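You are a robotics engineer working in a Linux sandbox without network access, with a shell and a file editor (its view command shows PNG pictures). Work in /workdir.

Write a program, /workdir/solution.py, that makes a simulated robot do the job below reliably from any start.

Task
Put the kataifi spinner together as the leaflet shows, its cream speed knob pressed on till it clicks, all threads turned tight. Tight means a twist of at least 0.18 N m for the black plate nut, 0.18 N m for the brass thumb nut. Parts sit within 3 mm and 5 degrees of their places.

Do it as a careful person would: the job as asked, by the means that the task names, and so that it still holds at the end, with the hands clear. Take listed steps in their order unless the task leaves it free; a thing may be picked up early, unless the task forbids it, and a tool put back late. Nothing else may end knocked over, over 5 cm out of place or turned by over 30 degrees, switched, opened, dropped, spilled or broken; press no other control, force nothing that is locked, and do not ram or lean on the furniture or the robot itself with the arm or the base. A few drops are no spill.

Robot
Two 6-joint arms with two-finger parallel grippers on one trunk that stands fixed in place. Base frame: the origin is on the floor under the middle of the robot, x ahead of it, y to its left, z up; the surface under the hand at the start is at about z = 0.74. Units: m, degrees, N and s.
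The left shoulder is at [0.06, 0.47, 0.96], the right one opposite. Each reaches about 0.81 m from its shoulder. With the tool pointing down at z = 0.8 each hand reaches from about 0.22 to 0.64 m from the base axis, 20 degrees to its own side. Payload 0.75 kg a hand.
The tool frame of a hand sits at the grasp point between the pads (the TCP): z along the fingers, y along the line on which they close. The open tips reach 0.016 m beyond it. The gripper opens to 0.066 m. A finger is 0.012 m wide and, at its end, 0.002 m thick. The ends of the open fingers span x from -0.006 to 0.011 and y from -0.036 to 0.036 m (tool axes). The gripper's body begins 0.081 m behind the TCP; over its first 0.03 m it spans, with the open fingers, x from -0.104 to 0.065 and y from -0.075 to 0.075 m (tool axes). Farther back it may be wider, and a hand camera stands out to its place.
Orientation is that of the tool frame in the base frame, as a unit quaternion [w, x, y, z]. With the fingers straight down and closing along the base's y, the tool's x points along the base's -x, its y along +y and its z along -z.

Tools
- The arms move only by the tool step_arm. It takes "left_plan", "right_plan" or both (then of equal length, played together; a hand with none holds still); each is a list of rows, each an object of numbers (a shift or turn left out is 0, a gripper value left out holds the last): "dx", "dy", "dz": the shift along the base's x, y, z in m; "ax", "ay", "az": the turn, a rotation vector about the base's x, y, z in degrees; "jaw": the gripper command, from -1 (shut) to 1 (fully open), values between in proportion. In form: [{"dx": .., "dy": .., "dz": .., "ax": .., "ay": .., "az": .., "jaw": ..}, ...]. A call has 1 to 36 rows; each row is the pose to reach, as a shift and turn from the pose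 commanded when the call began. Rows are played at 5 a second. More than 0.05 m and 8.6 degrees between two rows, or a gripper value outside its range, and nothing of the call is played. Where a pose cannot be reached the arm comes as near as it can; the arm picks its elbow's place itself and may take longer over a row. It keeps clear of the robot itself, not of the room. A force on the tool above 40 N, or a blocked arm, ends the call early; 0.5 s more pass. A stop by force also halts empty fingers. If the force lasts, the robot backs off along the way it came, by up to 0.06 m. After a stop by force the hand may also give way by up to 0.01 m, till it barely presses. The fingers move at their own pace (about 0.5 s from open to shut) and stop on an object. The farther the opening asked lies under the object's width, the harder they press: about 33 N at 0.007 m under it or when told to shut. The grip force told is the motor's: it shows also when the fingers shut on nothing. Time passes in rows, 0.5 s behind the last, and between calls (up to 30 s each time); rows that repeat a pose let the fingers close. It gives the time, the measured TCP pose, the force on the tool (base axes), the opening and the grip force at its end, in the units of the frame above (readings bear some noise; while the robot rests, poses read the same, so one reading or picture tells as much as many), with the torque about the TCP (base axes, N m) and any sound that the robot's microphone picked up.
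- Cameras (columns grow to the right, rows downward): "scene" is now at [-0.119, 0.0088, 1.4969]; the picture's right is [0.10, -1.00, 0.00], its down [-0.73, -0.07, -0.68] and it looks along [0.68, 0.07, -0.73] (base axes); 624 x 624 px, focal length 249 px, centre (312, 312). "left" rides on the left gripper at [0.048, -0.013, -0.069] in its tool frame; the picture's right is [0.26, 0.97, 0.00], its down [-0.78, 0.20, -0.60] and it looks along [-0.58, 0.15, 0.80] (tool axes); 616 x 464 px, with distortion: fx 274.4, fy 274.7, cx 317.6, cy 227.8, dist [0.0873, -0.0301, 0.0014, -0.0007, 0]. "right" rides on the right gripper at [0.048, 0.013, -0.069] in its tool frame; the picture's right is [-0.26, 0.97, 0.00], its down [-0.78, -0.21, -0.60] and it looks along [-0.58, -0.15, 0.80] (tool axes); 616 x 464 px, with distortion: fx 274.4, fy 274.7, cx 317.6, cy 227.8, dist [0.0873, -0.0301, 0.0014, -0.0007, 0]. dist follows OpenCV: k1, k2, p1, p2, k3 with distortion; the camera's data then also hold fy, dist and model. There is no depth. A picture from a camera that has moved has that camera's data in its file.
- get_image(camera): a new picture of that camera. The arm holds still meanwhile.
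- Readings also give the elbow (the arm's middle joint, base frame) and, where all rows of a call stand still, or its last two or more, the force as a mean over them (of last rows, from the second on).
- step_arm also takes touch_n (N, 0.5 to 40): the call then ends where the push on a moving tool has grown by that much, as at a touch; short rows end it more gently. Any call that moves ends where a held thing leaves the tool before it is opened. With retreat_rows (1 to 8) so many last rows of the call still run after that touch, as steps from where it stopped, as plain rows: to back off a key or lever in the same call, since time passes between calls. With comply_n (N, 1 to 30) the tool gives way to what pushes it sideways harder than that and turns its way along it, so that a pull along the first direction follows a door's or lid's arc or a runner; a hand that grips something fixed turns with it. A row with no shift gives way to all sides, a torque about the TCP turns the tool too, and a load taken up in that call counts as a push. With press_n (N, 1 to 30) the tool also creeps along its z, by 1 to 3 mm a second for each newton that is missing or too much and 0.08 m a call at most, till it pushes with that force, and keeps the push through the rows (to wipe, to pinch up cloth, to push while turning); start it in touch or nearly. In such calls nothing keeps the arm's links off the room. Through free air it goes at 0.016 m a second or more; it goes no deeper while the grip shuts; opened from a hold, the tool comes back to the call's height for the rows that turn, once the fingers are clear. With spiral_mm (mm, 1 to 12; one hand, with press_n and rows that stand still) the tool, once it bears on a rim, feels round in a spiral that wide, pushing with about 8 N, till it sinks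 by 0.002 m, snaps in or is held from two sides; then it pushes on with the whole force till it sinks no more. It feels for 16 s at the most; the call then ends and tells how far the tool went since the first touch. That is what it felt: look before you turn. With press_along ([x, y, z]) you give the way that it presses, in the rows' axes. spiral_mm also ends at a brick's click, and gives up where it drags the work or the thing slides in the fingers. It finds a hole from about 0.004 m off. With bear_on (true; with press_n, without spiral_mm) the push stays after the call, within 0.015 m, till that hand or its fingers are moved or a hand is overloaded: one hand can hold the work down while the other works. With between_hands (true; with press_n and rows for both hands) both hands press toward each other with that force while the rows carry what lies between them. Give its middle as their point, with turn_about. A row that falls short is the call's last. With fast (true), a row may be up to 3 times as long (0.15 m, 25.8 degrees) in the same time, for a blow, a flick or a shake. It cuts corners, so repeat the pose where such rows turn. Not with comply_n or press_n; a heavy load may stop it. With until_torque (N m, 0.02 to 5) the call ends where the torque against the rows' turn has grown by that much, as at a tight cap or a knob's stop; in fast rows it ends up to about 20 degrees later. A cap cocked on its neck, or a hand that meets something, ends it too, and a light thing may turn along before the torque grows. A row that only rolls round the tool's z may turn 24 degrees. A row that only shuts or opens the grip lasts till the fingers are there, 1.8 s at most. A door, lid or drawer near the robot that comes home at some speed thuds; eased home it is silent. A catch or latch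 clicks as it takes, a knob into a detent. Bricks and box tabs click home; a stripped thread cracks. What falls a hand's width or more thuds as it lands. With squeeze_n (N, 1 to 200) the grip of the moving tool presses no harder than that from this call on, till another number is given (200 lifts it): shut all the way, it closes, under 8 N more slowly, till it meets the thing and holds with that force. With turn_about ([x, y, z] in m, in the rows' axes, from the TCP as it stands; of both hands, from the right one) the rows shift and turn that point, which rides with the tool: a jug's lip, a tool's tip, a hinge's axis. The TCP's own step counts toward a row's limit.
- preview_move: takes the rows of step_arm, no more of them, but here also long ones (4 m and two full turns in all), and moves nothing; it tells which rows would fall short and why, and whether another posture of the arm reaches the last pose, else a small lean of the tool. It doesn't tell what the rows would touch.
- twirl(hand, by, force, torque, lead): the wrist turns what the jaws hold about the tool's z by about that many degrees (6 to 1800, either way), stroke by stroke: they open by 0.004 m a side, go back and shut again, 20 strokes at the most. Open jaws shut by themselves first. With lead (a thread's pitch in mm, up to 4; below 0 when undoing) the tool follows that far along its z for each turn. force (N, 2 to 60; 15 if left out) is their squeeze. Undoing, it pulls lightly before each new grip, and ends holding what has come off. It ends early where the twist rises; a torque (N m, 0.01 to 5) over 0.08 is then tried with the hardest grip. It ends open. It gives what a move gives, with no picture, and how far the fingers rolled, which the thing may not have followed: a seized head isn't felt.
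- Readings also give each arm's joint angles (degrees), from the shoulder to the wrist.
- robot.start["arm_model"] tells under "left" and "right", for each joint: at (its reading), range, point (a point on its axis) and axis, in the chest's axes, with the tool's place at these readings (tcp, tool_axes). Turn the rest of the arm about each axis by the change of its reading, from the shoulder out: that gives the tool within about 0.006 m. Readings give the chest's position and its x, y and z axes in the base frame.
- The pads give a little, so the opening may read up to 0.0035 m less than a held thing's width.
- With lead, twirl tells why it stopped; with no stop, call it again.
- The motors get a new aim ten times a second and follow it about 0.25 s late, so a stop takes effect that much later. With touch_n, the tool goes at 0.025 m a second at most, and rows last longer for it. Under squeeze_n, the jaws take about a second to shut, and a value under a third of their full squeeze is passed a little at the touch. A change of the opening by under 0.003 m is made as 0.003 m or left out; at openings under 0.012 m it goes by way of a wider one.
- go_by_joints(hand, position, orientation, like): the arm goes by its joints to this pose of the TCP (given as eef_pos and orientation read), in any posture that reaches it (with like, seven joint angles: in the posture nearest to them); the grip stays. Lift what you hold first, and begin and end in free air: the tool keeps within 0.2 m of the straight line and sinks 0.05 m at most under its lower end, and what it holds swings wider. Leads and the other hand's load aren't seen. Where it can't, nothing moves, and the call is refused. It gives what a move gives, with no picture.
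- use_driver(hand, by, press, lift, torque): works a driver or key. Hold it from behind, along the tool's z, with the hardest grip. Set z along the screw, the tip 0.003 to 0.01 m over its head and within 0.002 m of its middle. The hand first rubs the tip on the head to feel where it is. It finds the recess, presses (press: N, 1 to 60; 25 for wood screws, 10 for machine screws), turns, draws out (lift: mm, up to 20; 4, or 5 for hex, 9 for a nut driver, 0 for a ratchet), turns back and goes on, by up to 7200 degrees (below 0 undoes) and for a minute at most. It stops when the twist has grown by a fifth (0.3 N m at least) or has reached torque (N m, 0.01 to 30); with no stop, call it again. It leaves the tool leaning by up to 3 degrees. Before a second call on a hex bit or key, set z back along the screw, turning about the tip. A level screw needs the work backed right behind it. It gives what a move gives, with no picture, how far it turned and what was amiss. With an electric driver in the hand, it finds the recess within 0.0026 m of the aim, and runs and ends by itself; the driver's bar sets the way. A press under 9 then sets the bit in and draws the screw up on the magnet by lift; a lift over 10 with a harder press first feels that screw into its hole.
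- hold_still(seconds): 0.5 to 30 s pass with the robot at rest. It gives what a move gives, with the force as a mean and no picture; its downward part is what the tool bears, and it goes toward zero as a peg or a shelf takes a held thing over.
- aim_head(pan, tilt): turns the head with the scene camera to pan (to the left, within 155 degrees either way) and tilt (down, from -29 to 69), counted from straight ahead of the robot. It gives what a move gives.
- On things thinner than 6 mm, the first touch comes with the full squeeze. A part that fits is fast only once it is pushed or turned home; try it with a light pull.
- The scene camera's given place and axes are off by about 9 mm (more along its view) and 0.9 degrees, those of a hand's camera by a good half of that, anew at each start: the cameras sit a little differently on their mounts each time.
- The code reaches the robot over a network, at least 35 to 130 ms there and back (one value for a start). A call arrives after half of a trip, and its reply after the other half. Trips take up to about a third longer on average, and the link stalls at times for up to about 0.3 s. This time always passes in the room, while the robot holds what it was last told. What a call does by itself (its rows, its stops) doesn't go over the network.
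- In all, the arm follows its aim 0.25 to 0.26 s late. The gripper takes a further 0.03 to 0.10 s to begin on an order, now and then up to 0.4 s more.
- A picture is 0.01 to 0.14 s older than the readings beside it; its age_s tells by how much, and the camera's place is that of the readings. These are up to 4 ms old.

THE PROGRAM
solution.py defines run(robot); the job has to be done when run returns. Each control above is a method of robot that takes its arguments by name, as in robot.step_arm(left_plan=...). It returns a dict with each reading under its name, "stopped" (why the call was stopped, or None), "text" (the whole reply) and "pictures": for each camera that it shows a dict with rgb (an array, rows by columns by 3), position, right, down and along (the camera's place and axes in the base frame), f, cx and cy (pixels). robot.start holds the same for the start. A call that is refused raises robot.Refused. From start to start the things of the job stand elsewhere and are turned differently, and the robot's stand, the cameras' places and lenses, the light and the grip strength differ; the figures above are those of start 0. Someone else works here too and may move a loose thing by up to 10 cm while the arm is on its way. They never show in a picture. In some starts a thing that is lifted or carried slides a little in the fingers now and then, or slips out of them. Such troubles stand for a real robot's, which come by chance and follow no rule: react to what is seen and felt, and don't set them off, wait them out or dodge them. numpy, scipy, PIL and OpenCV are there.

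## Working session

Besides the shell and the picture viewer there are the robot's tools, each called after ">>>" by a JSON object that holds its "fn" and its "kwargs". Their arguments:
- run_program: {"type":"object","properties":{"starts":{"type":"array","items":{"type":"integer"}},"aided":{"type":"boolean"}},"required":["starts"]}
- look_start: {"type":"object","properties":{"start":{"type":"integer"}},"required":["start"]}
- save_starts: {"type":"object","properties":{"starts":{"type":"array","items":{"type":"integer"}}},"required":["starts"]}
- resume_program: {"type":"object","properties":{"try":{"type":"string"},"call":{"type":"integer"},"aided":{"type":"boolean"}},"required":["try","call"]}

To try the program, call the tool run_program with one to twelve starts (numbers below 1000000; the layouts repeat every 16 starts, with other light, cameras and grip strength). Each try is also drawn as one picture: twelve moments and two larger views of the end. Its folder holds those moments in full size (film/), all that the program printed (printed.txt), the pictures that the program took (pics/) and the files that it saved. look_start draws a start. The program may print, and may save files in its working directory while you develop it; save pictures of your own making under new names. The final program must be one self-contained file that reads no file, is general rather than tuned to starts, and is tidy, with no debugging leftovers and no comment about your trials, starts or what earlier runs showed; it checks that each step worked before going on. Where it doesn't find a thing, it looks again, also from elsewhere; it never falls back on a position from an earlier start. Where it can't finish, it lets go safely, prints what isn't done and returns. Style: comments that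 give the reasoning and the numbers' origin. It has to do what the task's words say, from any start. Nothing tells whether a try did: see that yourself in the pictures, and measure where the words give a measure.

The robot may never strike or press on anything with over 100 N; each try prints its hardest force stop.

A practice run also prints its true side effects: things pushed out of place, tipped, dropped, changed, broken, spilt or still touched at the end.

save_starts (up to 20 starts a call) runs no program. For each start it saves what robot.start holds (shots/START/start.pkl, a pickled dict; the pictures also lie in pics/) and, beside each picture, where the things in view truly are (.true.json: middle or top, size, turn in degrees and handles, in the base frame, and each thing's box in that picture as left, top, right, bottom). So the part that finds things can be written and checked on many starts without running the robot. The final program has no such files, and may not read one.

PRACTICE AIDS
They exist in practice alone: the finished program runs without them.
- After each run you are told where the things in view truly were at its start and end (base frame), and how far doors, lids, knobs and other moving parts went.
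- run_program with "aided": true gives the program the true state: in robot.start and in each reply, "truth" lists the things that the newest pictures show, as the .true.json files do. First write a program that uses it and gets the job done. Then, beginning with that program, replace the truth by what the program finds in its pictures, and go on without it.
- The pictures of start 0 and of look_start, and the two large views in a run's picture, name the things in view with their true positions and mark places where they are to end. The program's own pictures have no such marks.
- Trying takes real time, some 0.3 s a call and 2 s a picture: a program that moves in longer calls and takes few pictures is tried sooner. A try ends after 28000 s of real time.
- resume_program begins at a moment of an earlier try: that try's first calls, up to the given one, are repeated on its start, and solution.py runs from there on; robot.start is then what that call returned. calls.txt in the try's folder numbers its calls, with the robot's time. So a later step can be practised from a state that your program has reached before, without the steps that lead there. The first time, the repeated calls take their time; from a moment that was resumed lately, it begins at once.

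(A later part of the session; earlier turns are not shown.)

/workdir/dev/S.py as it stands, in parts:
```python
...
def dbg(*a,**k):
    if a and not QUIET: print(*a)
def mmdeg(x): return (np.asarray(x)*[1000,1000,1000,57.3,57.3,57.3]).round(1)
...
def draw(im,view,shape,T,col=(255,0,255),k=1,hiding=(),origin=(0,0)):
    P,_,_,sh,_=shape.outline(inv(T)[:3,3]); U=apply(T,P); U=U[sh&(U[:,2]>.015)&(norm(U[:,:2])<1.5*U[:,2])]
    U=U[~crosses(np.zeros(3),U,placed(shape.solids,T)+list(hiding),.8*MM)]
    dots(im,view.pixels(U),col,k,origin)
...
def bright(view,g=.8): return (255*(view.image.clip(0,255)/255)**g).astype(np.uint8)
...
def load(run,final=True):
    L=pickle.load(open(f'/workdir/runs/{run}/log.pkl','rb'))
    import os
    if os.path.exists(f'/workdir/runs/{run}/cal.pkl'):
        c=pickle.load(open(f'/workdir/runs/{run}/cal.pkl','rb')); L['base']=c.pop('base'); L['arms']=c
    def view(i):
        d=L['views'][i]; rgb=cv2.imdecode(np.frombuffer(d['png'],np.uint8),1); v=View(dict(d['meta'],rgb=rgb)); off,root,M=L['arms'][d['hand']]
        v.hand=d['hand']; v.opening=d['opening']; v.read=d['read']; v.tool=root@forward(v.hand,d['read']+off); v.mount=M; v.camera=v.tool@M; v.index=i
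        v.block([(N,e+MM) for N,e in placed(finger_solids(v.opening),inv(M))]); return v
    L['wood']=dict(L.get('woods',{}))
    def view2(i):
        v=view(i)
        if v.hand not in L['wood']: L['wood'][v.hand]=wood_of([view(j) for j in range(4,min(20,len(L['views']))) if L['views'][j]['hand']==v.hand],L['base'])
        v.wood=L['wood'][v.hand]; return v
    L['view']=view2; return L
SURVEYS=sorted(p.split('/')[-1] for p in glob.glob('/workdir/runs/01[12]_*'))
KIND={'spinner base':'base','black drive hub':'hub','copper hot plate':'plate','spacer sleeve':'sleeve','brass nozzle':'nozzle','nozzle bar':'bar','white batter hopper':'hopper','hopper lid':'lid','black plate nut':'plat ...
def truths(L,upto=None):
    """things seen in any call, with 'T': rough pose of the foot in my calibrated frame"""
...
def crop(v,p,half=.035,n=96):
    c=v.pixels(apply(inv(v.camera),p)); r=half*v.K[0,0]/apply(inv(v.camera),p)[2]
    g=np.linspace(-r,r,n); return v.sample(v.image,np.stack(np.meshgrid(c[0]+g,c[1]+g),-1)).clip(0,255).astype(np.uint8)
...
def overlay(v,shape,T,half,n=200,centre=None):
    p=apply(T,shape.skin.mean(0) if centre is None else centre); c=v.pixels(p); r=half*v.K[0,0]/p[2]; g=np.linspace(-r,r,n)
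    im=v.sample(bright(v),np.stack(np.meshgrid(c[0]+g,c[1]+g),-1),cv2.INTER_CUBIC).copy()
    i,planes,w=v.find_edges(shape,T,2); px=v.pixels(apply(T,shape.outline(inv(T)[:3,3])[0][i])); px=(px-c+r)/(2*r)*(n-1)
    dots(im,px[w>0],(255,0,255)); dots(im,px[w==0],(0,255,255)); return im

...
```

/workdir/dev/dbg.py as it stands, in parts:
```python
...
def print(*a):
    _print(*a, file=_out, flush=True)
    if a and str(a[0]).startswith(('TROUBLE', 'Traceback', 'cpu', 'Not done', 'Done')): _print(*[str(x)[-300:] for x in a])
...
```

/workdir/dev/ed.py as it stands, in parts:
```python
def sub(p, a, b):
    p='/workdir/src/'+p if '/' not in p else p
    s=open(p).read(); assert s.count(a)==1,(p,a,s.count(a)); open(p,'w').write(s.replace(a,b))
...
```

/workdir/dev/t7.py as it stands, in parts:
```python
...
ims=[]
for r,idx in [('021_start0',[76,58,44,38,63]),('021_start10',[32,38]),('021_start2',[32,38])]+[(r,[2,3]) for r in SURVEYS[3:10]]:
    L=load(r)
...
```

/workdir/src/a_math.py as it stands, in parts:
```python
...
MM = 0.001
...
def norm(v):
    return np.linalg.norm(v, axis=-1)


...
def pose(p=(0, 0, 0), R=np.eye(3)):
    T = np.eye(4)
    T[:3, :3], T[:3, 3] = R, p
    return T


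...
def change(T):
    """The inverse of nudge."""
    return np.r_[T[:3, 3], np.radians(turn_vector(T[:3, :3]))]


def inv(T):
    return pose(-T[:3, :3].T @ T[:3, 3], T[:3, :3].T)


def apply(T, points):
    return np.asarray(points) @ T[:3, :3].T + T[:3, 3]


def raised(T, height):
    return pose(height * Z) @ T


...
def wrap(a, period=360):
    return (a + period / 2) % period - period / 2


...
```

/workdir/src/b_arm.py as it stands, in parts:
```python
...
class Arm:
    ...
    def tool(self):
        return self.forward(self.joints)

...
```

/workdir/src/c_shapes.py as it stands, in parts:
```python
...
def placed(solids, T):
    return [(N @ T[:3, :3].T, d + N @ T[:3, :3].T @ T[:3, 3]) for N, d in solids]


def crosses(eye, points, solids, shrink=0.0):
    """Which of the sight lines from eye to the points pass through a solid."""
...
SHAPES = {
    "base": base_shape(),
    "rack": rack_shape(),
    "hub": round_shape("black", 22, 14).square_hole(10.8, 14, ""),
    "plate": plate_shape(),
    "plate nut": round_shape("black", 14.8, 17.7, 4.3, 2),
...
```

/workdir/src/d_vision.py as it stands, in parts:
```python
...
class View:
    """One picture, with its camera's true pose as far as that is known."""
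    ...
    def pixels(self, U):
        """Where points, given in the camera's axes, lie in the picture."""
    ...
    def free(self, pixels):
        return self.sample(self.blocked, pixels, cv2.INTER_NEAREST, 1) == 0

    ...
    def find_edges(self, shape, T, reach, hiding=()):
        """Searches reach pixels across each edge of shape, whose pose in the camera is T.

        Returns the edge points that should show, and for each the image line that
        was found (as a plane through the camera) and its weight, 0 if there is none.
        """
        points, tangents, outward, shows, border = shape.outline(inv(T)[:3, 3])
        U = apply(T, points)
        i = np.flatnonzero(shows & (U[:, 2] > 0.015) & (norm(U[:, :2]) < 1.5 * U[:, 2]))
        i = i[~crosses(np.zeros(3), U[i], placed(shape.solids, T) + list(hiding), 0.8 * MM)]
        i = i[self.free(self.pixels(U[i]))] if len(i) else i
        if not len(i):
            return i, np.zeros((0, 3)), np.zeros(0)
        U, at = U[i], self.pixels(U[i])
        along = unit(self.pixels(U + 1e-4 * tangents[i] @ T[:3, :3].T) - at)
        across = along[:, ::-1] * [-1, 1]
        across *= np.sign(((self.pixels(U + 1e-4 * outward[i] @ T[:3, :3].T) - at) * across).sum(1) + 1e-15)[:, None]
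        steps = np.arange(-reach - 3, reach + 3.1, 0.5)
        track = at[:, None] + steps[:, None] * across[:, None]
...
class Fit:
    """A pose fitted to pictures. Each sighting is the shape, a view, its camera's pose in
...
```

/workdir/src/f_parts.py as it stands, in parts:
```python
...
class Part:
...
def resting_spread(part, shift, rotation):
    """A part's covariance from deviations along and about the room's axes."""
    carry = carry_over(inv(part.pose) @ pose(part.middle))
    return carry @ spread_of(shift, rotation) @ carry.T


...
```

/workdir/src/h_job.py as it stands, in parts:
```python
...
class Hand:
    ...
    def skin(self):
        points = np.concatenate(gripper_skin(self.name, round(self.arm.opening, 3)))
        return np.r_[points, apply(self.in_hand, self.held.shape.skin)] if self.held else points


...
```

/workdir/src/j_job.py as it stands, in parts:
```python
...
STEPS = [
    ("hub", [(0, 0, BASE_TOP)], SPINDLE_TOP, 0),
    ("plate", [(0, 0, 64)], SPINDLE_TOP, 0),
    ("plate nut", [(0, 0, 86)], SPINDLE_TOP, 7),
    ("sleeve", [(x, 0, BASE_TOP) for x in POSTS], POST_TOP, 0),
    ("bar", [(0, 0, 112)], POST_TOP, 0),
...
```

```bash
cd /workdir; ls shots; python - <<'E'
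import json,glob,numpy as np
for s in sorted(glob.glob('shots/*'),key=lambda p:int(p.split('/')[-1])):
    fs=glob.glob(s+'/**/*.true.json',recursive=True); things=[]
    for f in fs:
        j=json.load(open(f)); j=j if isinstance(j,list) else j.get('things',j)
        for o in j:
            if not any(t['name']==o['name'] and np.allclose(t['centre'],o['centre'],atol=.004) for t in things): things.append(o)
    g=lambda n:[o for o in things if o['name']==n]
    b=g('spinner base')[0]; p=g('copper hot plate'); c=np.array(b['centre'][:2])
    r=g('nozzle holder')
    print(s,c,b['yaw'],'dL %.3f dR %.3f'%(np.hypot(*(c-[.06,.47])),np.hypot(*(c-[.06,-.47]))),'plate',p and p[0]['centre'][:2],'rack',r and (np.array(r[0]['centre'][:2])-c).round(3),'racked',[(np.array(o['centre'][:2])-c).round(3).tolist() for o in g('brass nozzle') if o['centre'][2]>.755])
E
cat dev/dry.py
```

```text
0
1
10
11
12
13
14
15
2
3
4
5
6
7
8
9
shots/0 [0.529 0.078] -91.0 dL 0.611 dR 0.721 plate [0.605, 0.478] rack [] racked []
shots/1 [0.511 0.096] -88.0 dL 0.586 dR 0.724 plate [0.652, 0.469] rack [] racked []
shots/2 [0.505 0.1  ] -90.0 dL 0.579 dR 0.723 plate [0.576, 0.459] rack [] racked []
shots/3 [ 0.527 -0.105] -87.0 dL 0.741 dR 0.593 plate [0.531, 0.204] rack [] racked []
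shots/4 [0.524 0.031] -96.0 dL 0.639 dR 0.683 plate [0.569, 0.379] rack [] racked []
shots/5 [ 0.48  -0.021] 86.0 dL 0.646 dR 0.615 plate [0.553, 0.318] rack [] racked []
shots/6 [ 0.52 -0.14] -94.0 dL 0.764 dR 0.566 plate [0.602, 0.24] rack [] racked []
shots/7 [ 0.51  -0.124] -90.0 dL 0.745 dR 0.568 plate [0.566, 0.262] rack [] racked []
shots/8 [0.507 0.074] -89.0 dL 0.597 dR 0.704 plate [0.637, 0.47] rack [] racked [[-0.209, 0.057]]
shots/9 [0.529 0.081] -88.0 dL 0.609 dR 0.724 plate [0.546, 0.478] rack [] racked []
shots/10 [0.517 0.005] -88.0 dL 0.652 dR 0.659 plate [0.571, 0.349] rack [] racked []
shots/11 [ 0.528 -0.111] -92.0 dL 0.746 dR 0.590 plate [0.588, 0.275] rack [] racked []
shots/12 [ 0.529 -0.113] -94.0 dL 0.748 dR 0.589 plate [0.539, 0.196] rack [] racked [[-0.202, -0.106]]
shots/13 [ 0.471 -0.05 ] -88.0 dL 0.663 dR 0.588 plate [0.576, 0.305] rack [] racked []
shots/14 [0.505 0.05 ] -90.0 dL 0.612 dR 0.684 plate [0.538, 0.39] rack [] racked [[-0.142, 0.096]]
shots/15 [0.532 0.004] 91.0 dL 0.663 dR 0.669 plate [0.587, 0.388] rack [] racked []
"""kinematic dry run of the whole job on the surveyed layouts: dry.py [-v] index..."""
import S as _S, traceback
from S import *
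import t3
G=vars(_S); VERB='-v' in sys.argv; OUT=[]
def dbg(*a,**k):
    if a and VERB and not str(a[0]).startswith('  '): print(*a)
    if a and a[0] in('TROUBLE',): OUT.append(f'<{a[1]}>')
    if a and a[0]=='pick': OUT.append(a[1][:2]+a[2][0].upper())
    if a and a[0] in('shove','tighten'): OUT.append(f'{a[0]}:{a[2][0].upper()}{a[3]:g}')
G['dbg']=dbg; G['truth']=lambda p:''
class F:
    def __init__(s,guess,*a): s.pose,s.share,s.count,s.total=guess,.9,50,55
G['Fit']=F; G['fit_part']=lambda part,*a,**k:F(part.pose); G['square_turn']=lambda p,v:yaw_of(p.pose)
Arm.aim_for=lambda s,q,way:q
class V: index=0
def look(s,picture=None):
    v=V(); v.tool=s.arm.tool; v.camera=v.tool@s.mount; return v
Eye.look=look
class L:
    def __init__(s): s.q={h:PARKED*(MIRROR if h=='right' else 1)*1. for h in SIDE}; s.o={h:.066 for h in SIDE}; s.g={h:0 for h in SIDE}; s.t=0; s.strokes=0; s.upd(); s.job=None
    def upd(s):
        r={}
        for h in SIDE:
            T=forward(h,s.q[h]); g=SIDE[h]; r[h+'_eef_pos']=T[:3,3]; r[h+'_orientation']=np.roll(Rotation.from_matrix(T[:3,:3]).as_quat(),1)
            r[h+'_joint angles']=np.insert(s.q[h]*[-g,1,1,-g,1,-g],2,0); r[h+'_opening']=s.o[h]; r[h+'_grip_force']=s.g[h]; r[h+'_force']=r[h+'_torque']=[0,0,0]
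        s.readings=r
    def goto(s,h,T):
        q=inverse(h,T); assert not np.isnan(q).any(),'unreachable'; s.q[h]=q
    def call(s,name,**k):
        text,stop='',None; s.t+=.8
        if name=='go_by_joints': s.goto(k['hand'],pose(k['position'],Rotation.from_quat(np.roll(k['orientation'],-1)).as_matrix()))
        for hand in s.job.hands:
            h=hand.name
            if h+'_plan' not in k: continue
            C=P=forward(h,s.q[h]); rows=k[h+'_plan']; m=3 if k.get('fast') else 1; assert 1<=len(rows)<=36
            if 'until_torque' in k:
                s.strokes+=1
                if s.strokes>3: rows,stop=rows[:1],'the torque grew'
                if s.strokes>5: s.strokes=0
            for r in rows:
                T=pose(C[:3,3]+[r.get(x,0) for x in('dx','dy','dz')],turn([r.get(x,0) for x in('ax','ay','az')])@C[:3,:3]); s.t+=.2
                assert norm((T-P)[:3,3])<=.05*m and norm(turn_vector(T[:3,:3]@P[:3,:3].T))<=8.6*m,'long row'; P=T; s.goto(h,T)
                if 'jaw' in r:
                    s.o[h]=(r['jaw']+1)/2*FULL_OPENING; s.g[h]=0
                    if r['jaw']==-1:
                        p=min(s.job.parts[1:],key=lambda p:norm(apply(p.pose,HOLDS[p.kind][1]*MM*Z)-T[:3,3])); s.g[h]=30
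                        if norm(apply(p.pose,HOLDS[p.kind][1]*MM*Z)-T[:3,3])<.02: s.o[h]=HOLDS[p.kind][0]*MM-.001
            if 'press_n' in k and 'until_torque' not in k:
                if hand.held: s.goto(h,raised(T,-min(.08,(T@hand.in_hand-s.job.aim)[2,3]))); s.t+=4
                else: text='click'
        s.upd(); return dict(s.readings,stopped=stop,text=text)
_lower=Mover.lower
def lower(s,hand,berth,place): s.aim=raised(place,berth.proud); return _lower(s,hand,berth,place)
Mover.lower=lower
_shove=Mover.shove
def shove(s,part):
    _shove(s,part); a=s.link.last; part.pose=pose(unit((part.middle-s.base.pose[:3,3])*(X if part.kind=='nozzle' else Y))*.013)@part.pose; s.parts.append(part); s.lost=[]
Mover.shove=shove; L.last=0
Bench.search=lambda s:None
for n in [a for a in sys.argv[1:] if a!='-v']:
    r=SURVEYS[int(n)]; job=t3.offline(r); job.link=L(); job.link.job=job; job.hands=[Hand(job.link,x) for x in SIDE]; job.lost=[]; OUT.clear(); t0=time.time()
    try:
        for step in STEPS:
            have=sum(p.kind==step[0] for p in job.parts); job.do_step((step[0],step[1][:have])+step[2:]); OUT.append('|')
        job.stand_down()
    except Exception: OUT.append(traceback.format_exc()[-700:])
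    print(n,r[9:],' '.join(OUT),f'sim {job.link.t:.0f} cpu {time.time()-t0:.0f}',flush=True)
```

```bash
cd /workdir; python - <<'E'
import json,glob,numpy as np,pickle
for s in (8,12,14):
    for f in glob.glob(f'shots/{s}/**/*scene*.true.json',recursive=True):
        j=json.load(open(f)); j=j if isinstance(j,list) else j.get('things',j)
        for o in j:
            if 'nozzle' in o['name'] and 'bar' not in o['name']: print(s,o['name'],o['centre'],o['size'],o['yaw'],o.get('tilt'),o.get('foot_top_z'))
L=pickle.load(open('runs/022_start12/log.pkl','rb'))
seen=[]
for c in L['calls']:
    for o in c[2].get('truth') or []:
        if 'nozzle' in o['name'] and (o['name'],o['centre']) not in seen: seen.append((o['name'],o['centre'])); print(o['name'],o['centre'],o['yaw'],o.get('tilt'))
s=L['snaps'][0][2]
for p in s['parts']: print(p['kind'],p['pose'][:3,3].round(3),p['pose'][2,2].round(2))
E
```

```text
8 brass nozzle [0.285, 0.464, 0.746] [0.014, 0.014, 0.048] 78.0 82 [0.735, 0.756]
8 brass nozzle [0.352, 0.212, 0.746] [0.014, 0.014, 0.048] 56.0 82 [0.735, 0.756]
8 brass nozzle [0.454, 0.278, 0.746] [0.014, 0.014, 0.048] -74.0 82 [0.735, 0.756]
8 brass nozzle [0.644, 0.275, 0.745] [0.014, 0.014, 0.048] 91.0 82 [0.734, 0.757]
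8 brass nozzle [0.294, 0.281, 0.745] [0.014, 0.014, 0.048] 115.0 82 [0.734, 0.757]
8 brass nozzle [0.298, 0.131, 0.768] [0.014, 0.014, 0.048] -175.0 2 [0.744, 0.792]
12 brass nozzle [0.295, 0.194, 0.745] [0.014, 0.014, 0.048] 94.0 82 [0.734, 0.757]
12 brass nozzle [0.381, -0.025, 0.745] [0.014, 0.014, 0.048] 111.0 82 [0.734, 0.757]
12 brass nozzle [0.335, 0.079, 0.746] [0.014, 0.014, 0.048] -42.0 82 [0.735, 0.756]
12 brass nozzle [0.372, -0.135, 0.746] [0.014, 0.014, 0.048] -180.0 82 [0.735, 0.756]
12 brass nozzle [0.381, -0.218, 0.745] [0.014, 0.014, 0.048] -12.0 82 [0.734, 0.757]
12 brass nozzle [0.327, -0.219, 0.768] [0.014, 0.014, 0.048] -86.0 1 [0.744, 0.792]
14 brass nozzle [0.374, -0.106, 0.746] [0.014, 0.014, 0.048] 156.0 82 [0.735, 0.756]
14 brass nozzle [0.405, -0.133, 0.746] [0.014, 0.014, 0.048] 99.0 82 [0.735, 0.756]
14 brass nozzle [0.29, 0.044, 0.746] [0.014, 0.014, 0.048] 10.0 82 [0.735, 0.756]
14 brass nozzle [0.363, 0.146, 0.768] [0.014, 0.014, 0.048] 75.0 1 [0.744, 0.792]
14 brass nozzle [0.309, 0.367, 0.745] [0.014, 0.014, 0.048] 89.0 82 [0.734, 0.757]
14 brass nozzle [0.366, -0.002, 0.746] [0.014, 0.014, 0.048] 179.0 82 [0.735, 0.756]
brass nozzle [0.295, 0.194, 0.745] 94.0 82
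brass nozzle [0.381, -0.025, 0.745] 111.0 82
brass nozzle [0.335, 0.079, 0.746] -42.0 82
brass nozzle [0.372, -0.135, 0.746] -180.0 82
brass nozzle [0.381, -0.218, 0.745] -12.0 82
brass nozzle [0.327, -0.219, 0.768] -86.0 1
nozzle bar [0.488, -0.33, 0.745] 0.0 0
nozzle holder [0.335, -0.1, 0.759] -90.0 0
base [ 0.535 -0.118  0.74 ] 1.0
rack [ 0.342 -0.103  0.74 ] 1.0
plate [0.549 0.192 0.74 ] 1.0
bar [ 0.493 -0.334  0.74 ] 1.0
hopper [ 0.558 -0.43   0.74 ] 1.0
lid [ 0.525 -0.52   0.74 ] 1.0
plate nut [0.322 0.237 0.74 ] 1.0
knob [ 0.351 -0.429  0.74 ] 1.0
sleeve [0.567 0.356 0.74 ] 1.0
sleeve [0.429 0.354 0.74 ] 1.0
thumb nut [ 0.474 -0.613  0.74 ] 1.0
thumb nut [ 0.375 -0.576  0.74 ] 1.0
nozzle [ 0.393 -0.197  0.742] 0.14
nozzle [ 0.378 -0.161  0.743] 0.14
nozzle [ 0.372 -0.046  0.742] 0.14
nozzle [0.281 0.19  0.743] 0.14
nozzle [0.36  0.094 0.742] 0.14
```

```bash
cd /workdir/dev; export OMP_NUM_THREADS=1; python - <<'E'
from S import *
L=load('022_start12'); V=[L['view'](i) for i in range(4,70)]
p=np.array([0.333,-0.224,0.768])
def s(v):
    U=apply(inv(v.camera),p); px=v.pixels(U[None])
    ok=U[2]>.02 and v.free(px+np.array([[0,0],[25,0],[-25,0],[0,25],[0,-25]])).all()
    return norm(U)+(0 if ok else 9)
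V=sorted(V,key=s)[:12]; ims=[]
rack=[q for q in L['snaps'][0][2]['parts'] if q['kind']=='rack'][0]['pose']
for v in V[::2]:
    im=bright(v).copy(); draw(im,v,SHAPES['rack'],inv(v.camera)@rack); v.image=im.astype(np.float32)
    ims.append(crop(v,p,.09,320))
cv2.imwrite('/workdir/v/a.png',np.vstack([np.hstack(ims[:3]),np.hstack(ims[3:])])[...,::-1])
E
```

```text
(no output)
```

View /workdir/v/a.png

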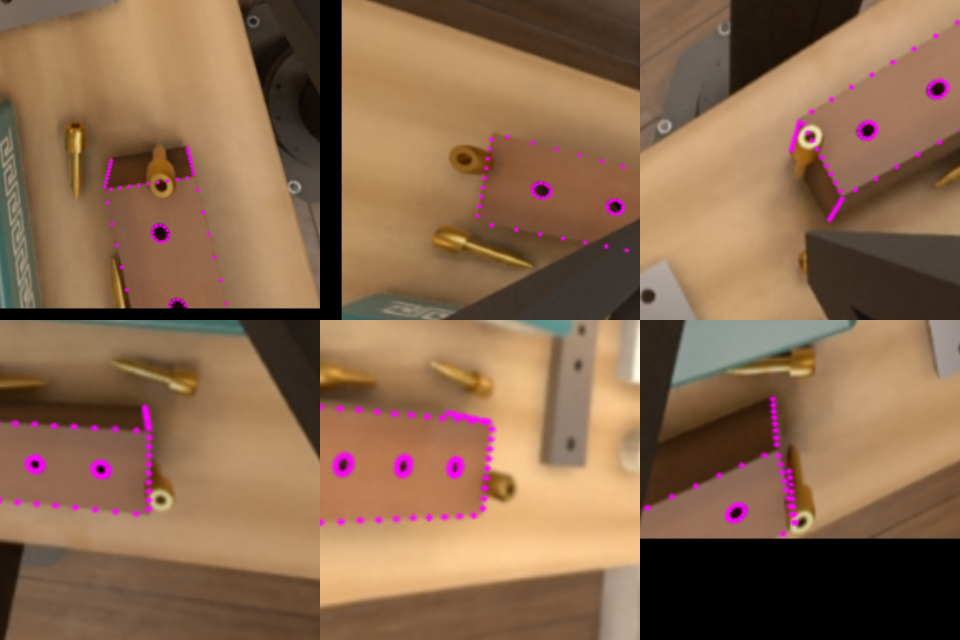

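```bash
cd /workdir/dev; export OMP_NUM_THREADS=1; ls ../runs | grep '^01[12]' | tr '\n' ' '; ls ../shots/14 ../shots/14/pics; python - <<'E'
from S import *
import json
ims=[]
for s,p in ((8,[0.298,0.131,0.768]),(14,[0.363,0.146,0.768])):
    st=pickle.load(open(f'/workdir/shots/{s}/start.pkl','rb'))
    for c in ('left','scene'):
        v=View(st['pictures'][c]); v.image=bright(v).astype(np.float32); ims.append(crop(v,np.array(p),.13,300))
L=load('012_start24' if '012_start24' in SURVEYS else '011_start24'); V=[L['view'](i) for i in range(4,len(L['views']))]
p=[o['p'] for o in truths(L) if o['kind']=='nozzle' and o['centre'][2]>.755][0]
def s(v):
    U=apply(inv(v.camera),p); px=v.pixels(U[None])
    ok=U[2]>.02 and v.free(px+np.array([[0,0],[25,0],[-25,0],[0,25],[0,-25]])).all()
    return norm(U)+(0 if ok else 9)
for v in sorted(V,key=s)[:4]: v.image=bright(v).astype(np.float32); ims.append(crop(v,p,.09,300))
cv2.imwrite('/workdir/v/a.png',np.vstack([np.hstack(ims[:4]),np.hstack(ims[4:])])[...,::-1])
E
```

```text
011_start0 011_start10 011_start5 012_start17 012_start18 012_start19 012_start20 012_start22 012_start23 012_start24 012_start25 012_start27 012_start28 012_start29 012_start31 ../shots/14:
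pics
start.pkl

../shots/14/pics:
000_left.json
000_left.png
000_left.true.json
000_right.json
000_right.png
000_right.true.json
000_scene.json
000_scene.png
000_scene.true.json
```

View /workdir/v/a.png

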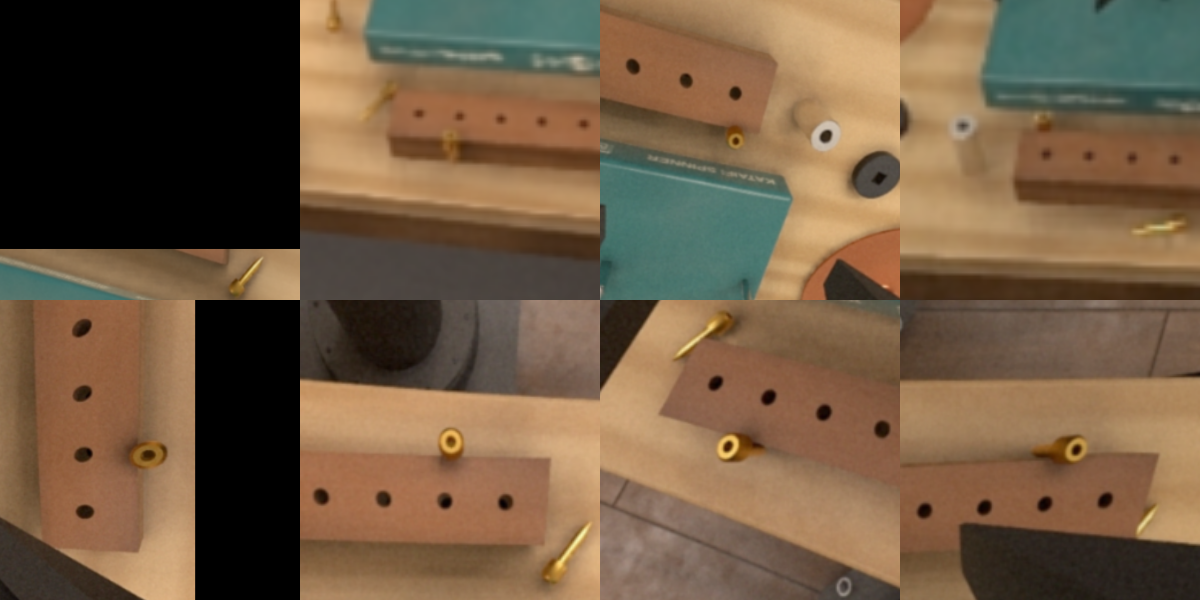

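```bash
cd /workdir/dev; export OMP_NUM_THREADS=1; python - <<'E'
from S import *
for run in ('022_start0','022_start5','022_start7','022_start12','021_start2','021_start10'):
    L=pickle.load(open(f'/workdir/runs/{run}/log.pkl','rb')); last={}; out=[]
    for i,c in enumerate(L['calls']):
        t=c[2].get('truth')
        if not isinstance(t,list): continue
        d={KIND.get(o['name']):o for o in t}
        if 'base' in d and 'plate' in d and norm(np.subtract(d['base']['centre'][:2],d['plate']['centre'][:2]))<.01:
            y=(wrap(d['plate']['yaw']-d['base']['yaw'],90),round((d['plate']['centre'][2]-.815)*1000))
            if last.get('p')!=y: out.append(f"{i}:{y[0]:.0f}/{y[1]}"); last['p']=y
    print(run,' '.join(out))
    print('   ',[(c,l) for c,l,_ in L['snaps']][:8])
E
grep -h 'force\|hopper' /dev/null; for r in 022_start0; do grep -A8 'over hopper\|over lid' ../runs/$r/dbg.txt | grep '  at' | head; done
```

```text
022_start0 139:-1/40 140:-1/42 142:-1/43 143:-1/39 144:-1/34 145:-1/30 146:-3/7 148:-5/0 150:-6/0 379:-5/0
    [(114, 'over hub'), (120, 'after hub'), (124, 'after hub'), (145, 'over plate'), (155, 'after plate'), (159, 'after plate'), (187, 'over plate nut'), (193, 'after plate nut')]
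022_start5 204:0/40 205:1/39 207:0/40 208:0/30 209:0/34 210:0/35 211:0/36 212:0/34 213:0/33 214:0/0
    [(177, 'over hub'), (183, 'after hub'), (187, 'after hub'), (213, 'over plate'), (219, 'after plate'), (223, 'after plate'), (246, 'over plate nut'), (252, 'after plate nut')]
022_start7 178:0/50 179:0/41 180:0/34 182:0/39 183:0/27 184:-1/31 185:-2/29 186:-1/31 188:-1/33 189:-3/0
    [(125, 'over hub'), (131, 'after hub'), (135, 'after hub'), (152, 'trouble'), (159, 'over plate'), (188, 'over plate'), (194, 'after plate'), (198, 'after plate')]
022_start12 
    [(256, 'over hub'), (261, 'after hub'), (290, 'over hub'), (298, 'after hub'), (302, 'after hub'), (331, 'over plate'), (339, 'after plate'), (356, 'trouble')]
021_start2 
    [(124, 'over hub'), (131, 'after hub'), (131, 'after hub'), (147, 'end')]
021_start10 
    [(120, 'over hub'), (126, 'after hub'), (126, 'after hub'), (143, 'end')]
      at [ 0.   1.6  1.   0.4 -0.  -0. ] [-2.3, -3.6, -0.3]
      at [ 0.   1.6  1.   0.3 -0.1 -0. ] [-2.3, -3.6, -0.3]
      at [-0.3  0.5 29.8  0.2  0.1  0.1] [1.0, -1.1, 1.8]
      at [ 0.1  0.3 25.1  0.2 -0.  -0.2] [1.7, -0.8, 2.1]
      at [-2.2  0.7 -0.9 -1.1  0.9  1.2] [0.3, 1.1, 1.9]
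      at [-0.6  1.2 -0.2 -0.7 -0.1  0.1] [0.3, 1.1, 1.9]
      at [ 1.1  0.2  3.2 -0.  -0.4  0.3] [1.0, 2.5, 2.3]
      at [ 1.5  0.   0.  -0.1 -0.5  0.3] [0.3, 2.4, 2.7]
      at [ 1.6  0.  -0.  -0.  -0.5  0.2] [0.3, 2.4, 2.7]
      at [-0.   0.3 10.8  0.1  0.1 -0.1] [8.0, -3.5, 1.2]
```

```bash
cd /workdir/dev; export OMP_NUM_THREADS=1; python - <<'E'
from S import *
ims=[]
for run,idx in (('022_start0',(31,32,37,38,39)),('022_start7',(33,34,45,46,47))):
    L=load(run); row=[]
    for i in idx:
        v=L['view'](i); n=[n for n in L['notes'] if n[0]==i][0]; T=inv(v.mount)@n[3]; sh=SHAPES[n[1]]
        row.append(overlay(v,sh,T,.02,230,centre=np.array([0,0,sh.skin[:,2].max()])))
    ims.append(np.hstack(row))
cv2.imwrite('/workdir/v/a.png',np.vstack(ims)[...,::-1])
E
```

```text
(no output)
```

View /workdir/v/a.png

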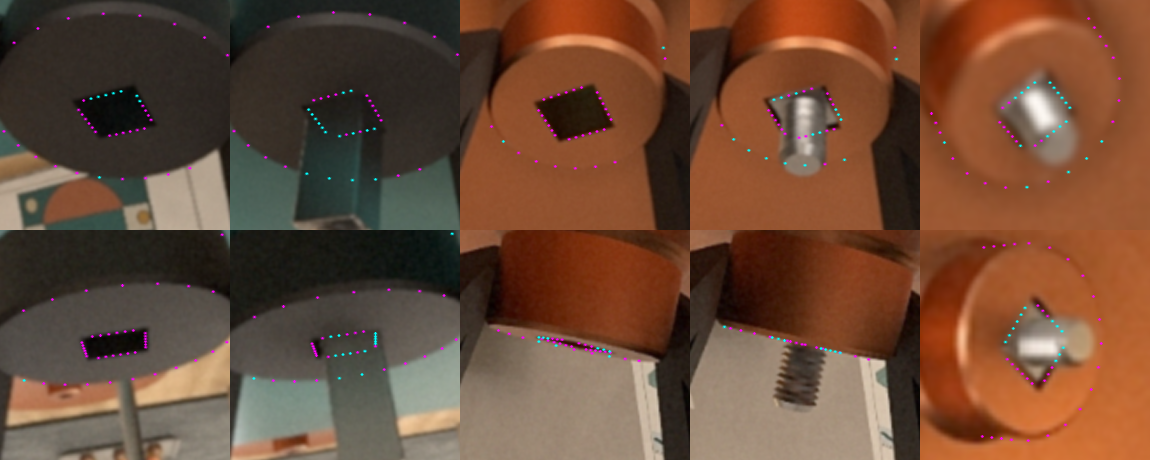

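```bash
cd /workdir/dev; cat ed.py; export OMP_NUM_THREADS=1; python - <<'E'
from ed import *
sub('d_vision','''        i = i[~crosses(np.zeros(3), U[i], placed(shape.solids, T) + list(hiding), 0.8 * MM)]
''','''        # A rounded edge lies deeper within the thing's own solids, whose edges are sharp.
        depth = 0.8 * MM + 0.3 * np.minimum(shape.edges[i, 12:], 4.5 * MM)
        i = i[~crosses(np.zeros(3), U[i], placed(shape.solids, T), depth) & ~crosses(np.zeros(3), U[i], hiding, 0.8 * MM)]
''')
E
cat > t7.py <<'E'
"""re-run the seat checks of logged runs offline"""
from S import *
import re
for run in sys.argv[1:]:
    L=load(run); txt=open(f'/workdir/runs/{run}/dbg.txt').read(); seen=0
    for m in re.finditer(r'SEAT (\D+) (\d+) (\S+) (\d+) \[(.*?)\] (\S+)',txt):
        kind,i=m[1],int(m[2])
        if kind=='knob':
            seen+=1
            if seen>3: continue
        n=[n for n in L['notes'] if n[0]==i and n[1]==kind][-1]; v=L['view'](i); seat=v.tool@n[2]
        st=[s for s in L['snaps'] if s[0]<=L['views'][i]['call']+L['call0']][-1][2]
        parts=[Part(p['kind'],p['pose']) for p in st['parts']]; me=min([p for p in parts if p.kind==kind],key=lambda p:norm(p.pose[:3,3]-seat[:3,3]))
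        hid=[s for p in parts if p is not me for s in p.solids]; me.pose=seat
        entry={s[0]:(s[2]-s[1][0][2])*MM for s in STEPS}[kind]
        sg,sp=[(me.shape,v,v.camera,hid)],resting_spread(me,[.6,.6,4],1.5)
        fits=[Fit(raised(seat,h),sp,sg,(8,5,3,2)) for h in np.arange(0,entry+.003,.006)]
        f=max(fits,key=lambda f:f.share); g=max(fits,key=lambda f:f.count)
        print(run[-3:],kind,i,'old',m[3],m[4],m[5].split()[2],'new',round(f.share,2),f.count,mmdeg(change(inv(seat)@f.pose))[:5],'bycount',g.count,mmdeg(change(inv(seat)@g.pose))[2],m[6])
E
python t7.py 022_start0 022_start5 022_start7
```

```text
def sub(p, a, b):
    p='/workdir/src/'+p if '/' not in p else p
    s=open(p).read(); assert s.count(a)==1,(p,a,s.count(a)); open(p,'w').write(s.replace(a,b))
def cut(p, a, b, new):
    p='/workdir/src/'+p if '/' not in p else p
    s=open(p).read(); assert s.count(a)==1,(p,a,s.count(a)); i=s.index(a); j=s.index(b,i) if b else len(s); open(p,'w').write(s[:i]+new+s[j:])
rt0 hub 33 old 0.74 42 -0.6 new 0.75 42 [-0.4 -0.2 -0.5  0.1 -0.3] bycount 42 -0.5 TRUE(1,1,50.0)
rt0 plate 39 old 0.67 57 0.8 new 0.67 57 [ 0.1 -0.6  0.8  0.2  0.5] bycount 57 0.8 TRUE(0,0,64.0)
rt0 plate nut 45 old 0.81 17 -0.6 new 0.86 18 [-0.4 -0.  -0.6 -0.1  0.6] bycount 18 -0.6 TRUE(0,0,93.0)
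rt0 plate nut 46 old 0.75 15 -1. new 0.67 12 [ 0.1 -0.1 -1.   0.2 -0.1] bycount 13 3.6 TRUE(0,0,90.0)
rt0 plate nut 47 old 0.71 10 -0.7 new 0.67 10 [-0.1 -0.1 -0.7  0.1 -0. ] bycount 12 3.2 TRUE(0,0,90.0)
rt0 plate nut 48 old 0.77 17 -0.5 new 0.77 17 [ 0.2 -0.2 -0.6  0.1 -0. ] bycount 17 -0.6 TRUE(0,0,87.0)
rt0 plate nut 49 old 0.95 20 0.1 new 0.95 20 [ 0.2  0.2  0.1  0.2 -0.2] bycount 20 0.1 TRUE(0,0,87.0)
rt0 plate nut 50 old 0.82 18 -0.9 new 0.82 18 [-0.3 -0.4 -0.9 -0.1  0. ] bycount 18 -0.9 TRUE(0,0,86.0)
rt0 sleeve 56 old 0.72 33 0.2 new 0.74 34 [-0.1 -0.2  0.2  0.1  0.2] bycount 34 0.2 TRUE(-140,1,50.0)
rt0 sleeve 62 old 0.85 39 -1.1 new 0.83 38 [ 1.  -0.1 -1.1  0.4  0.1] bycount 38 -1.1 TRUE(140,1,50.0)
rt0 bar 73 old 0.9 120 0.2 new 0.9 120 [-0.5 -0.2  0.2  1.5  0. ] bycount 120 0.2 TRUE(-1,-0,112.0)
rt0 nozzle 79 old 0.7 7 -0.5 new 0.47 8 [-0.   0.1 -0.8  0.  -0.1] bycount 8 -0.8 TRUE(-88,-0,88.0)
rt0 nozzle 85 old 0.95 18 0.2 new 1.0 19 [ 0.2 -0.2  0.3  0.5  0.2] bycount 19 0.3 TRUE(-35,1,88.0)
rt0 nozzle 91 old 0.89 16 1.3 new 0.89 16 [0.  0.2 1.3 0.  0.3] bycount 16 1.3 TRUE(36,1,88.0)
rt0 nozzle 97 old 0.7 7 -1.7 new 0.8 8 [-0.1  0.3 -1.6 -1.3 -0.6] bycount 8 -1.6 TRUE(84,-0,88.0)
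rt0 nozzle 108 old 1.0 11 -0.5 new 0.91 10 [-0.   0.  -0.6 -0.9  0. ] bycount 10 -0.6 TRUE(-62,1,88.0)
rt0 nozzle 114 old 0.88 15 0.9 new 0.88 15 [-0.4  0.6  1.  -1.  -0.6] bycount 15 1.0 TRUE(59,1,88.0)
rt0 hopper 131 old 0.87 175 -0.2 new 0.88 176 [-0.9  0.3 -0.3 -0.4  0. ] bycount 176 -0.3 TRUE(0,0,122.0)
rt0 thumb nut 137 old 0.83 19 7.7 new 0.78 18 [-0.3 -0.1  7.7  0.2 -0.3] bycount 18 7.7 TRUE(140,1,143.0)
rt0 thumb nut 138 old 0.79 19 0.3 new 0.79 19 [ 0.1  0.   0.4  0.3 -0.4] bycount 19 0.4 TRUE(140,1,136.0)
rt0 thumb nut 149 old 0.96 23 7. new 0.92 22 [-0.   0.   7.1 -0.3 -0.2] bycount 22 7.1 TRUE(-140,-1,143.0)
rt0 thumb nut 150 old 0.87 20 0.6 new 0.91 21 [ 0.  -0.1  0.8  0.2  0. ] bycount 21 0.8 TRUE(-140,-1,136.0)
rt0 lid 163 old 0.91 61 -0.8 new 0.87 58 [ 0.1 -0.6 -0.8  0.1 -0.2] bycount 58 -0.8 TRUE(1,0,172.0)
rt0 knob 169 old 1.0 25 2. new 1.0 25 [ 0.2 -0.6  2.  -0.2  0.1] bycount 25 2.0 T?
rt0 knob 170 old 1.0 25 0.2 new 1.0 25 [ 0.  -0.8  0.2 -0.4  0.1] bycount 25 0.2 T?
rt0 knob 171 old 1.0 25 0.2 new 1.0 25 [ 0.1 -0.6  0.2 -0.1  0.1] bycount 25 0.2 T?
rt5 hub 50 old 0.78 38 -1.3 new 0.73 36 [ 0.  -0.1 -1.3 -0.  -0.3] bycount 36 -1.3 TRUE(1,0,50.0)
rt5 plate 56 old 0.7 57 0.3 new 0.75 61 [ 0.  -0.1  0.2 -0.  -0.1] bycount 61 0.2 TRUE(-0,0,64.0)
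rt5 plate nut 62 old 0.95 21 -1.2 new 0.91 20 [-0.3  0.4 -1.2  0.1 -0.2] bycount 20 -1.2 TRUE(-0,0,93.0)
rt5 plate nut 63 old 0.95 20 -1.6 new 0.95 20 [ 0.2  0.3 -1.5  0.1 -0.2] bycount 20 -1.5 TRUE(-0,0,90.0)
rt5 plate nut 64 old 0.87 13 -1.4 new 0.93 13 [ 0.  -0.  -1.2  0.1  0. ] bycount 13 -1.2 TRUE(-0,0,90.0)
rt5 plate nut 65 old 0.86 19 -1.2 new 0.86 19 [ 0.2 -0.  -1.2  0.  -0.1] bycount 19 -1.2 TRUE(-0,0,87.0)
rt5 plate nut 66 old 0.86 19 -0.7 new 0.9 19 [ 0.2 -0.3 -0.7  0.  -0.3] bycount 19 -0.7 TRUE(-0,0,87.0)
rt5 plate nut 67 old 0.9 19 -1.1 new 0.95 20 [-0.4 -0.2 -1.1  0.2  0.2] bycount 20 -1.1 TRUE(-0,0,86.0)
rt5 sleeve 73 old 0.93 43 0.1 new 0.93 43 [ 0.6 -0.1  0.1  0.4 -0.3] bycount 43 0.1 TRUE(140,-0,50.0)
rt5 sleeve 84 old 0.93 42 -0.6 new 0.95 42 [ 0.6 -0.3 -0.5  0.1  0.4] bycount 42 -0.5 TRUE(-139,-1,50.0)
rt5 bar 95 old 0.98 128 1.6 new 0.98 128 [ 0.5  0.8  1.6 -0.   0.6] bycount 128 1.6 TRUE(1,1,112.0)
rt5 nozzle 101 old 0.22 4 2.1 new 0.28 5 [-0.   0.1  1.  -0.5 -0.2] bycount 5 1.0 TRUE(63,0,88.0)
rt5 nozzle 170 old 0.83 15 1.6 new 0.8 8 [ 0.1  0.2  0.9 -1.3  0.5] bycount 14 1.6 TRUE(-85,1,88.0)
rt5 nozzle 176 old 0.67 12 2.5 new 1.0 8 [ 0.   0.1 -0.7 -1.4 -0.1] bycount 15 2.4 TRUE(87,-1,88.0)
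rt5 nozzle 182 old 1.0 9 -0.7 new 1.0 9 [ 0.1 -0.  -0.8 -0.2  1.4] bycount 9 -0.8 TRUE(87,1,88.0)
rt5 nozzle 193 old 1.0 10 -1.5 new 1.0 10 [ 0.2 -0.2 -1.7  1.1  0.6] bycount 10 -1.7 TRUE(35,0,88.0)
rt5 nozzle 199 old 0.89 8 -1.8 new 0.89 16 [ 0.1 -0.1  2.1  1.2  0.2] bycount 16 2.1 TRUE(-37,-2,88.0)
rt5 nozzle 362 old 0.9 9 -1. new 0.9 9 [-0.   0.  -0.8  0.1 -0.3] bycount 9 -0.8 TRUE(61,0,88.0)
rt7 hub 35 old 0.73 43 -0.8 new 0.73 43 [-0.2 -0.5 -0.8  0.9  1. ] bycount 43 -0.8 TRUE(0,0,50.0)
rt7 plate 47 old 0.77 73 -0.1 new 0.78 74 [ 0.  -0.6 -0.1 -0.1 -0.3] bycount 74 -0.1 TRUE(0,0,64.0)
rt7 plate nut 53 old 0.73 16 -1.3 new 0.73 16 [ 0.1  0.1 -1.3 -0.3 -0.5] bycount 16 -1.3 TRUE(0,0,93.0)
rt7 plate nut 54 old 0.73 16 0.4 new 0.81 17 [ 0.6 -0.4  0.5 -0.   0.1] bycount 17 0.5 TRUE(0,0,90.0)
rt7 plate nut 55 old 0.82 18 0.4 new 0.86 18 [ 0.7 -0.4  0.4 -0.2  0.1] bycount 18 0.4 TRUE(0,0,90.0)
rt7 plate nut 56 old 1.0 22 -0.3 new 1.0 22 [ 0.4  0.2 -0.3 -0.3 -0.4] bycount 22 -0.3 TRUE(0,0,86.0)
rt7 plate nut 57 old 0.82 18 0.6 new 0.82 18 [ 0.9  0.1  0.5  0.2 -0.2] bycount 18 0.5 TRUE(0,0,86.0)
rt7 plate nut 58 old 0.86 19 -0.4 new 0.86 19 [ 0.2  0.  -1.2  0.  -0. ] bycount 19 -1.2 TRUE(0,0,86.0)
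rt7 sleeve 64 old 0.91 42 -0.4 new 0.91 42 [ 0.3  0.6 -0.4 -0.1 -0. ] bycount 42 -0.4 TRUE(-141,-1,50.0)
rt7 sleeve 75 old 0.74 34 -0.3 new 0.74 34 [ 0.9 -0.1 -0.3  0.1 -0.2] bycount 34 -0.3 TRUE(140,1,50.0)
rt7 bar 104 old 0.96 129 1.9 new 0.96 129 [ 0.3 -0.4  1.9 -0.2  0.4] bycount 129 1.9 TRUE(-1,0,112.0)
rt7 nozzle 110 old 0.89 8 -0.3 new 1.0 9 [-0.1 -0.2 -1.1  1.5 -0.7] bycount 9 -1.1 TRUE(-85,-2,88.0)
rt7 nozzle 116 old 0.29 5 1.7 new 0.14 3 [-0.   0.1 12.4 -0.1  0. ] bycount 3 12.4 TRUE(-38,-1,88.0)
rt7 nozzle 168 old 1.0 7 -1.6 new 0.89 8 [ 0.1  0.2  0.1 -1.3  0.3] bycount 12 2.7 TRUE(-38,0,88.0)
rt7 nozzle 179 old 0.88 15 2.3 new 0.88 15 [ 0.1  0.   2.3  1.  -0.2] bycount 15 2.3 TRUE(62,0,88.0)
rt7 nozzle 185 old 1.0 9 -1.3 new 1.0 9 [ 0.   0.1 -1.3 -1.7  0.1] bycount 9 -1.3 TRUE(60,1,88.0)
rt7 nozzle 191 old 0.8 8 -1.4 new 0.8 8 [-0.1 -0.2 -1.4  1.1 -0.5] bycount 9 25.4 TRUE(86,1,88.0)
rt7 nozzle 234 old 1.0 8 -0.3 new 1.0 8 [ 0.2  0.2 -0.1 -1.1  1.5] bycount 8 -0.1 TRUE(-63,0,88.0)Traceback (most recent call last):
  File "<stdin>", line 2, in <module>
  File "/workdir/dev/ed.py", line 3, in sub
    s=open(p).read(); assert s.count(a)==1,(p,a,s.count(a)); open(p,'w').write(s.replace(a,b))
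      ~~~~^^^
FileNotFoundError: [Errno 2] No such file or directory: '/workdir/src/d_vision'
```

```bash
cd /workdir/dev; export OMP_NUM_THREADS=1; sed -i "s#p='/workdir/src/'+p if '/' not in p else p#p='/workdir/src/'+p.removesuffix('.py')+'.py' if '/' not in p else p#" ed.py; python - <<'E'
from ed import *
sub('d_vision','''        i = i[~crosses(np.zeros(3), U[i], placed(shape.solids, T) + list(hiding), 0.8 * MM)]
''','''        # A rounded edge lies deeper within the thing's own solids, whose edges are sharp.
        depth = 0.8 * MM + 0.3 * np.minimum(shape.edges[i, 12:], 4.5 * MM)
        i = i[~crosses(np.zeros(3), U[i], placed(shape.solids, T), depth) & ~crosses(np.zeros(3), U[i], hiding, 0.8 * MM)]
''')
E
python t7.py 022_start0 022_start5 022_start7 | grep 'nut\|nozzle\|knob' | awk '{gsub(/old.*new/,""); print}' | cut -c3-
```

```text
0 plate nut 45  0.68 21 [ 0.1 -0.4  6.9  0.2 -0.4] bycount 21 6.9 TRUE(0,0,93.0)
0 plate nut 46  0.71 22 [-0.1 -0.2  3.4  0.3 -0.1] bycount 22 3.4 TRUE(0,0,90.0)
0 plate nut 47  0.68 21 [ 0.1 -0.1  3.3  0.4 -0.2] bycount 21 3.3 TRUE(0,0,90.0)
0 plate nut 48  0.84 26 [ 0.3 -0.1  0.6  0.3  0.1] bycount 26 0.6 TRUE(0,0,87.0)
0 plate nut 49  0.9 27 [ 0.4  0.4  1.2 -0.3  0.1] bycount 27 1.2 TRUE(0,0,87.0)
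0 plate nut 50  0.87 27 [-0.5  0.1  0.2 -0.2 -0.1] bycount 27 0.2 TRUE(0,0,86.0)
0 nozzle 79  0.8 12 [ 0.   0.  -1.4 -0.  -0.1] bycount 12 -1.4 TRUE(-88,-0,88.0)
0 nozzle 85  1.0 23 [ 0.2 -0.1  0.2  0.6  0.3] bycount 23 0.2 TRUE(-35,1,88.0)
0 nozzle 91  0.91 21 [ 0.2  0.2  0.8 -0.1  0.4] bycount 21 0.8 TRUE(36,1,88.0)
0 nozzle 97  0.94 17 [-0.1  0.4 -0.5 -1.3 -0.4] bycount 17 -0.5 TRUE(84,-0,88.0)
0 nozzle 108  0.81 13 [-0.   0.  -0.6 -0.9  0. ] bycount 13 -0.6 TRUE(-62,1,88.0)
0 nozzle 114  0.91 20 [-0.2  0.7  0.5 -1.1 -0.4] bycount 20 0.5 TRUE(59,1,88.0)
0 thumb nut 137  0.84 26 [-0.3  0.2  8.2  0.7 -0.2] bycount 26 8.2 TRUE(140,1,143.0)
0 thumb nut 138  0.84 26 [ 0.1 -0.   0.3  0.3 -0.3] bycount 26 0.3 TRUE(140,1,136.0)
0 thumb nut 149  0.94 29 [ 0.1  0.   7.3 -0.3 -0.3] bycount 29 7.3 TRUE(-140,-1,143.0)
0 thumb nut 150  0.9 28 [ 0.2  0.   0.3  0.5 -0.1] bycount 28 0.3 TRUE(-140,-1,136.0)
0 knob 169  1.0 33 [ 0.3 -0.7  1.8 -0.2  0.3] bycount 33 1.8 T?
0 knob 170  1.0 33 [ 0.  -0.8  0.1 -0.3  0.4] bycount 33 0.1 T?
0 knob 171  1.0 33 [ 0.2 -0.6 -0.  -0.2  0.4] bycount 33 -0.0 T?
5 plate nut 62  0.68 21 [-0.1  0.3  7.5  0.4 -0.2] bycount 21 7.5 TRUE(-0,0,93.0)
5 plate nut 63  0.68 21 [ 0.1  0.2  3.1 -0.1 -0.3] bycount 21 3.1 TRUE(-0,0,90.0)
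5 plate nut 64  0.65 20 [ 0.2 -0.1  3.8 -0.3 -0.3] bycount 20 3.8 TRUE(-0,0,90.0)
5 plate nut 65  0.74 23 [ 0.2 -0.1  0.5  0.  -0.4] bycount 23 0.5 TRUE(-0,0,87.0)
5 plate nut 66  0.77 23 [ 0.4 -0.   1.3  0.1 -0.1] bycount 23 1.3 TRUE(-0,0,87.0)
5 plate nut 67  0.9 27 [ 0.3  0.5  0.9 -0.1  0.2] bycount 27 0.9 TRUE(-0,0,86.0)
5 nozzle 101  1.0 17 [-0.2  0.6  0.5 -1.6 -0.7] bycount 17 0.5 TRUE(63,0,88.0)
5 nozzle 170  0.91 20 [ 0.3  0.4  1.3 -0.9  0.3] bycount 20 1.3 TRUE(-85,1,88.0)
5 nozzle 176  0.91 21 [ 0.2  0.4  1.3 -0.9  0.5] bycount 21 1.3 TRUE(87,-1,88.0)
5 nozzle 182  0.94 15 [ 0.2 -0.   0.1 -0.1  1.3] bycount 15 0.1 TRUE(87,1,88.0)
5 nozzle 193  0.94 15 [ 0.3 -0.3 -0.   1.   0.6] bycount 15 -0.0 TRUE(35,0,88.0)
5 nozzle 199  0.83 19 [ 0.2 -0.2  1.4  0.7  0.2] bycount 19 1.4 TRUE(-37,-2,88.0)
5 nozzle 362  0.93 13 [ 0.   0.  -1.1  0.2 -0.4] bycount 13 -1.1 TRUE(61,0,88.0)
7 plate nut 53  0.71 22 [-0.   0.3  6.7 -0.4  0.2] bycount 22 6.7 TRUE(0,0,93.0)
7 plate nut 54  0.67 20 [ 0.5 -0.1  4.3 -0.2 -0.2] bycount 20 4.3 TRUE(0,0,90.0)
7 plate nut 55  0.67 20 [ 0.5 -0.   4.2 -0.2 -0.2] bycount 20 4.2 TRUE(0,0,90.0)
7 plate nut 56  0.93 28 [ 0.2  0.   0.3 -0.2 -0.4] bycount 28 0.3 TRUE(0,0,86.0)
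7 plate nut 57  0.84 26 [ 0.9  0.1  0.4  0.  -0.5] bycount 26 0.4 TRUE(0,0,86.0)
7 plate nut 58  0.68 21 [ 0.1  0.1 -0.   0.2 -0.1] bycount 21 -0.0 TRUE(0,0,86.0)
7 nozzle 110  0.93 14 [-0.1 -0.2 -0.3  1.3 -0.7] bycount 14 -0.3 TRUE(-85,-2,88.0)
7 nozzle 116  0.86 12 [-0.   0.2 -0.7 -2.1 -0.5] bycount 12 -0.7 TRUE(-38,-1,88.0)
7 nozzle 168  0.57 8 [ 0.1  0.3 -1.3 -1.1  0.2] bycount 11 3.4 TRUE(-38,0,88.0)
7 nozzle 179  0.95 21 [ 0.2 -0.   1.8  1.   0.1] bycount 21 1.8 TRUE(62,0,88.0)
7 nozzle 185  0.94 17 [ 0.2  0.3  1.1 -1.5  0.4] bycount 21 1.4 TRUE(60,1,88.0)
7 nozzle 191  0.73 11 [-0.1 -0.3 -0.5  1.2 -0.3] bycount 11 -0.5 TRUE(86,1,88.0)
7 nozzle 234  1.0 14 [ 0.3  0.2 -0.4 -1.1  1.4] bycount 14 -0.4 TRUE(-63,0,88.0)
```

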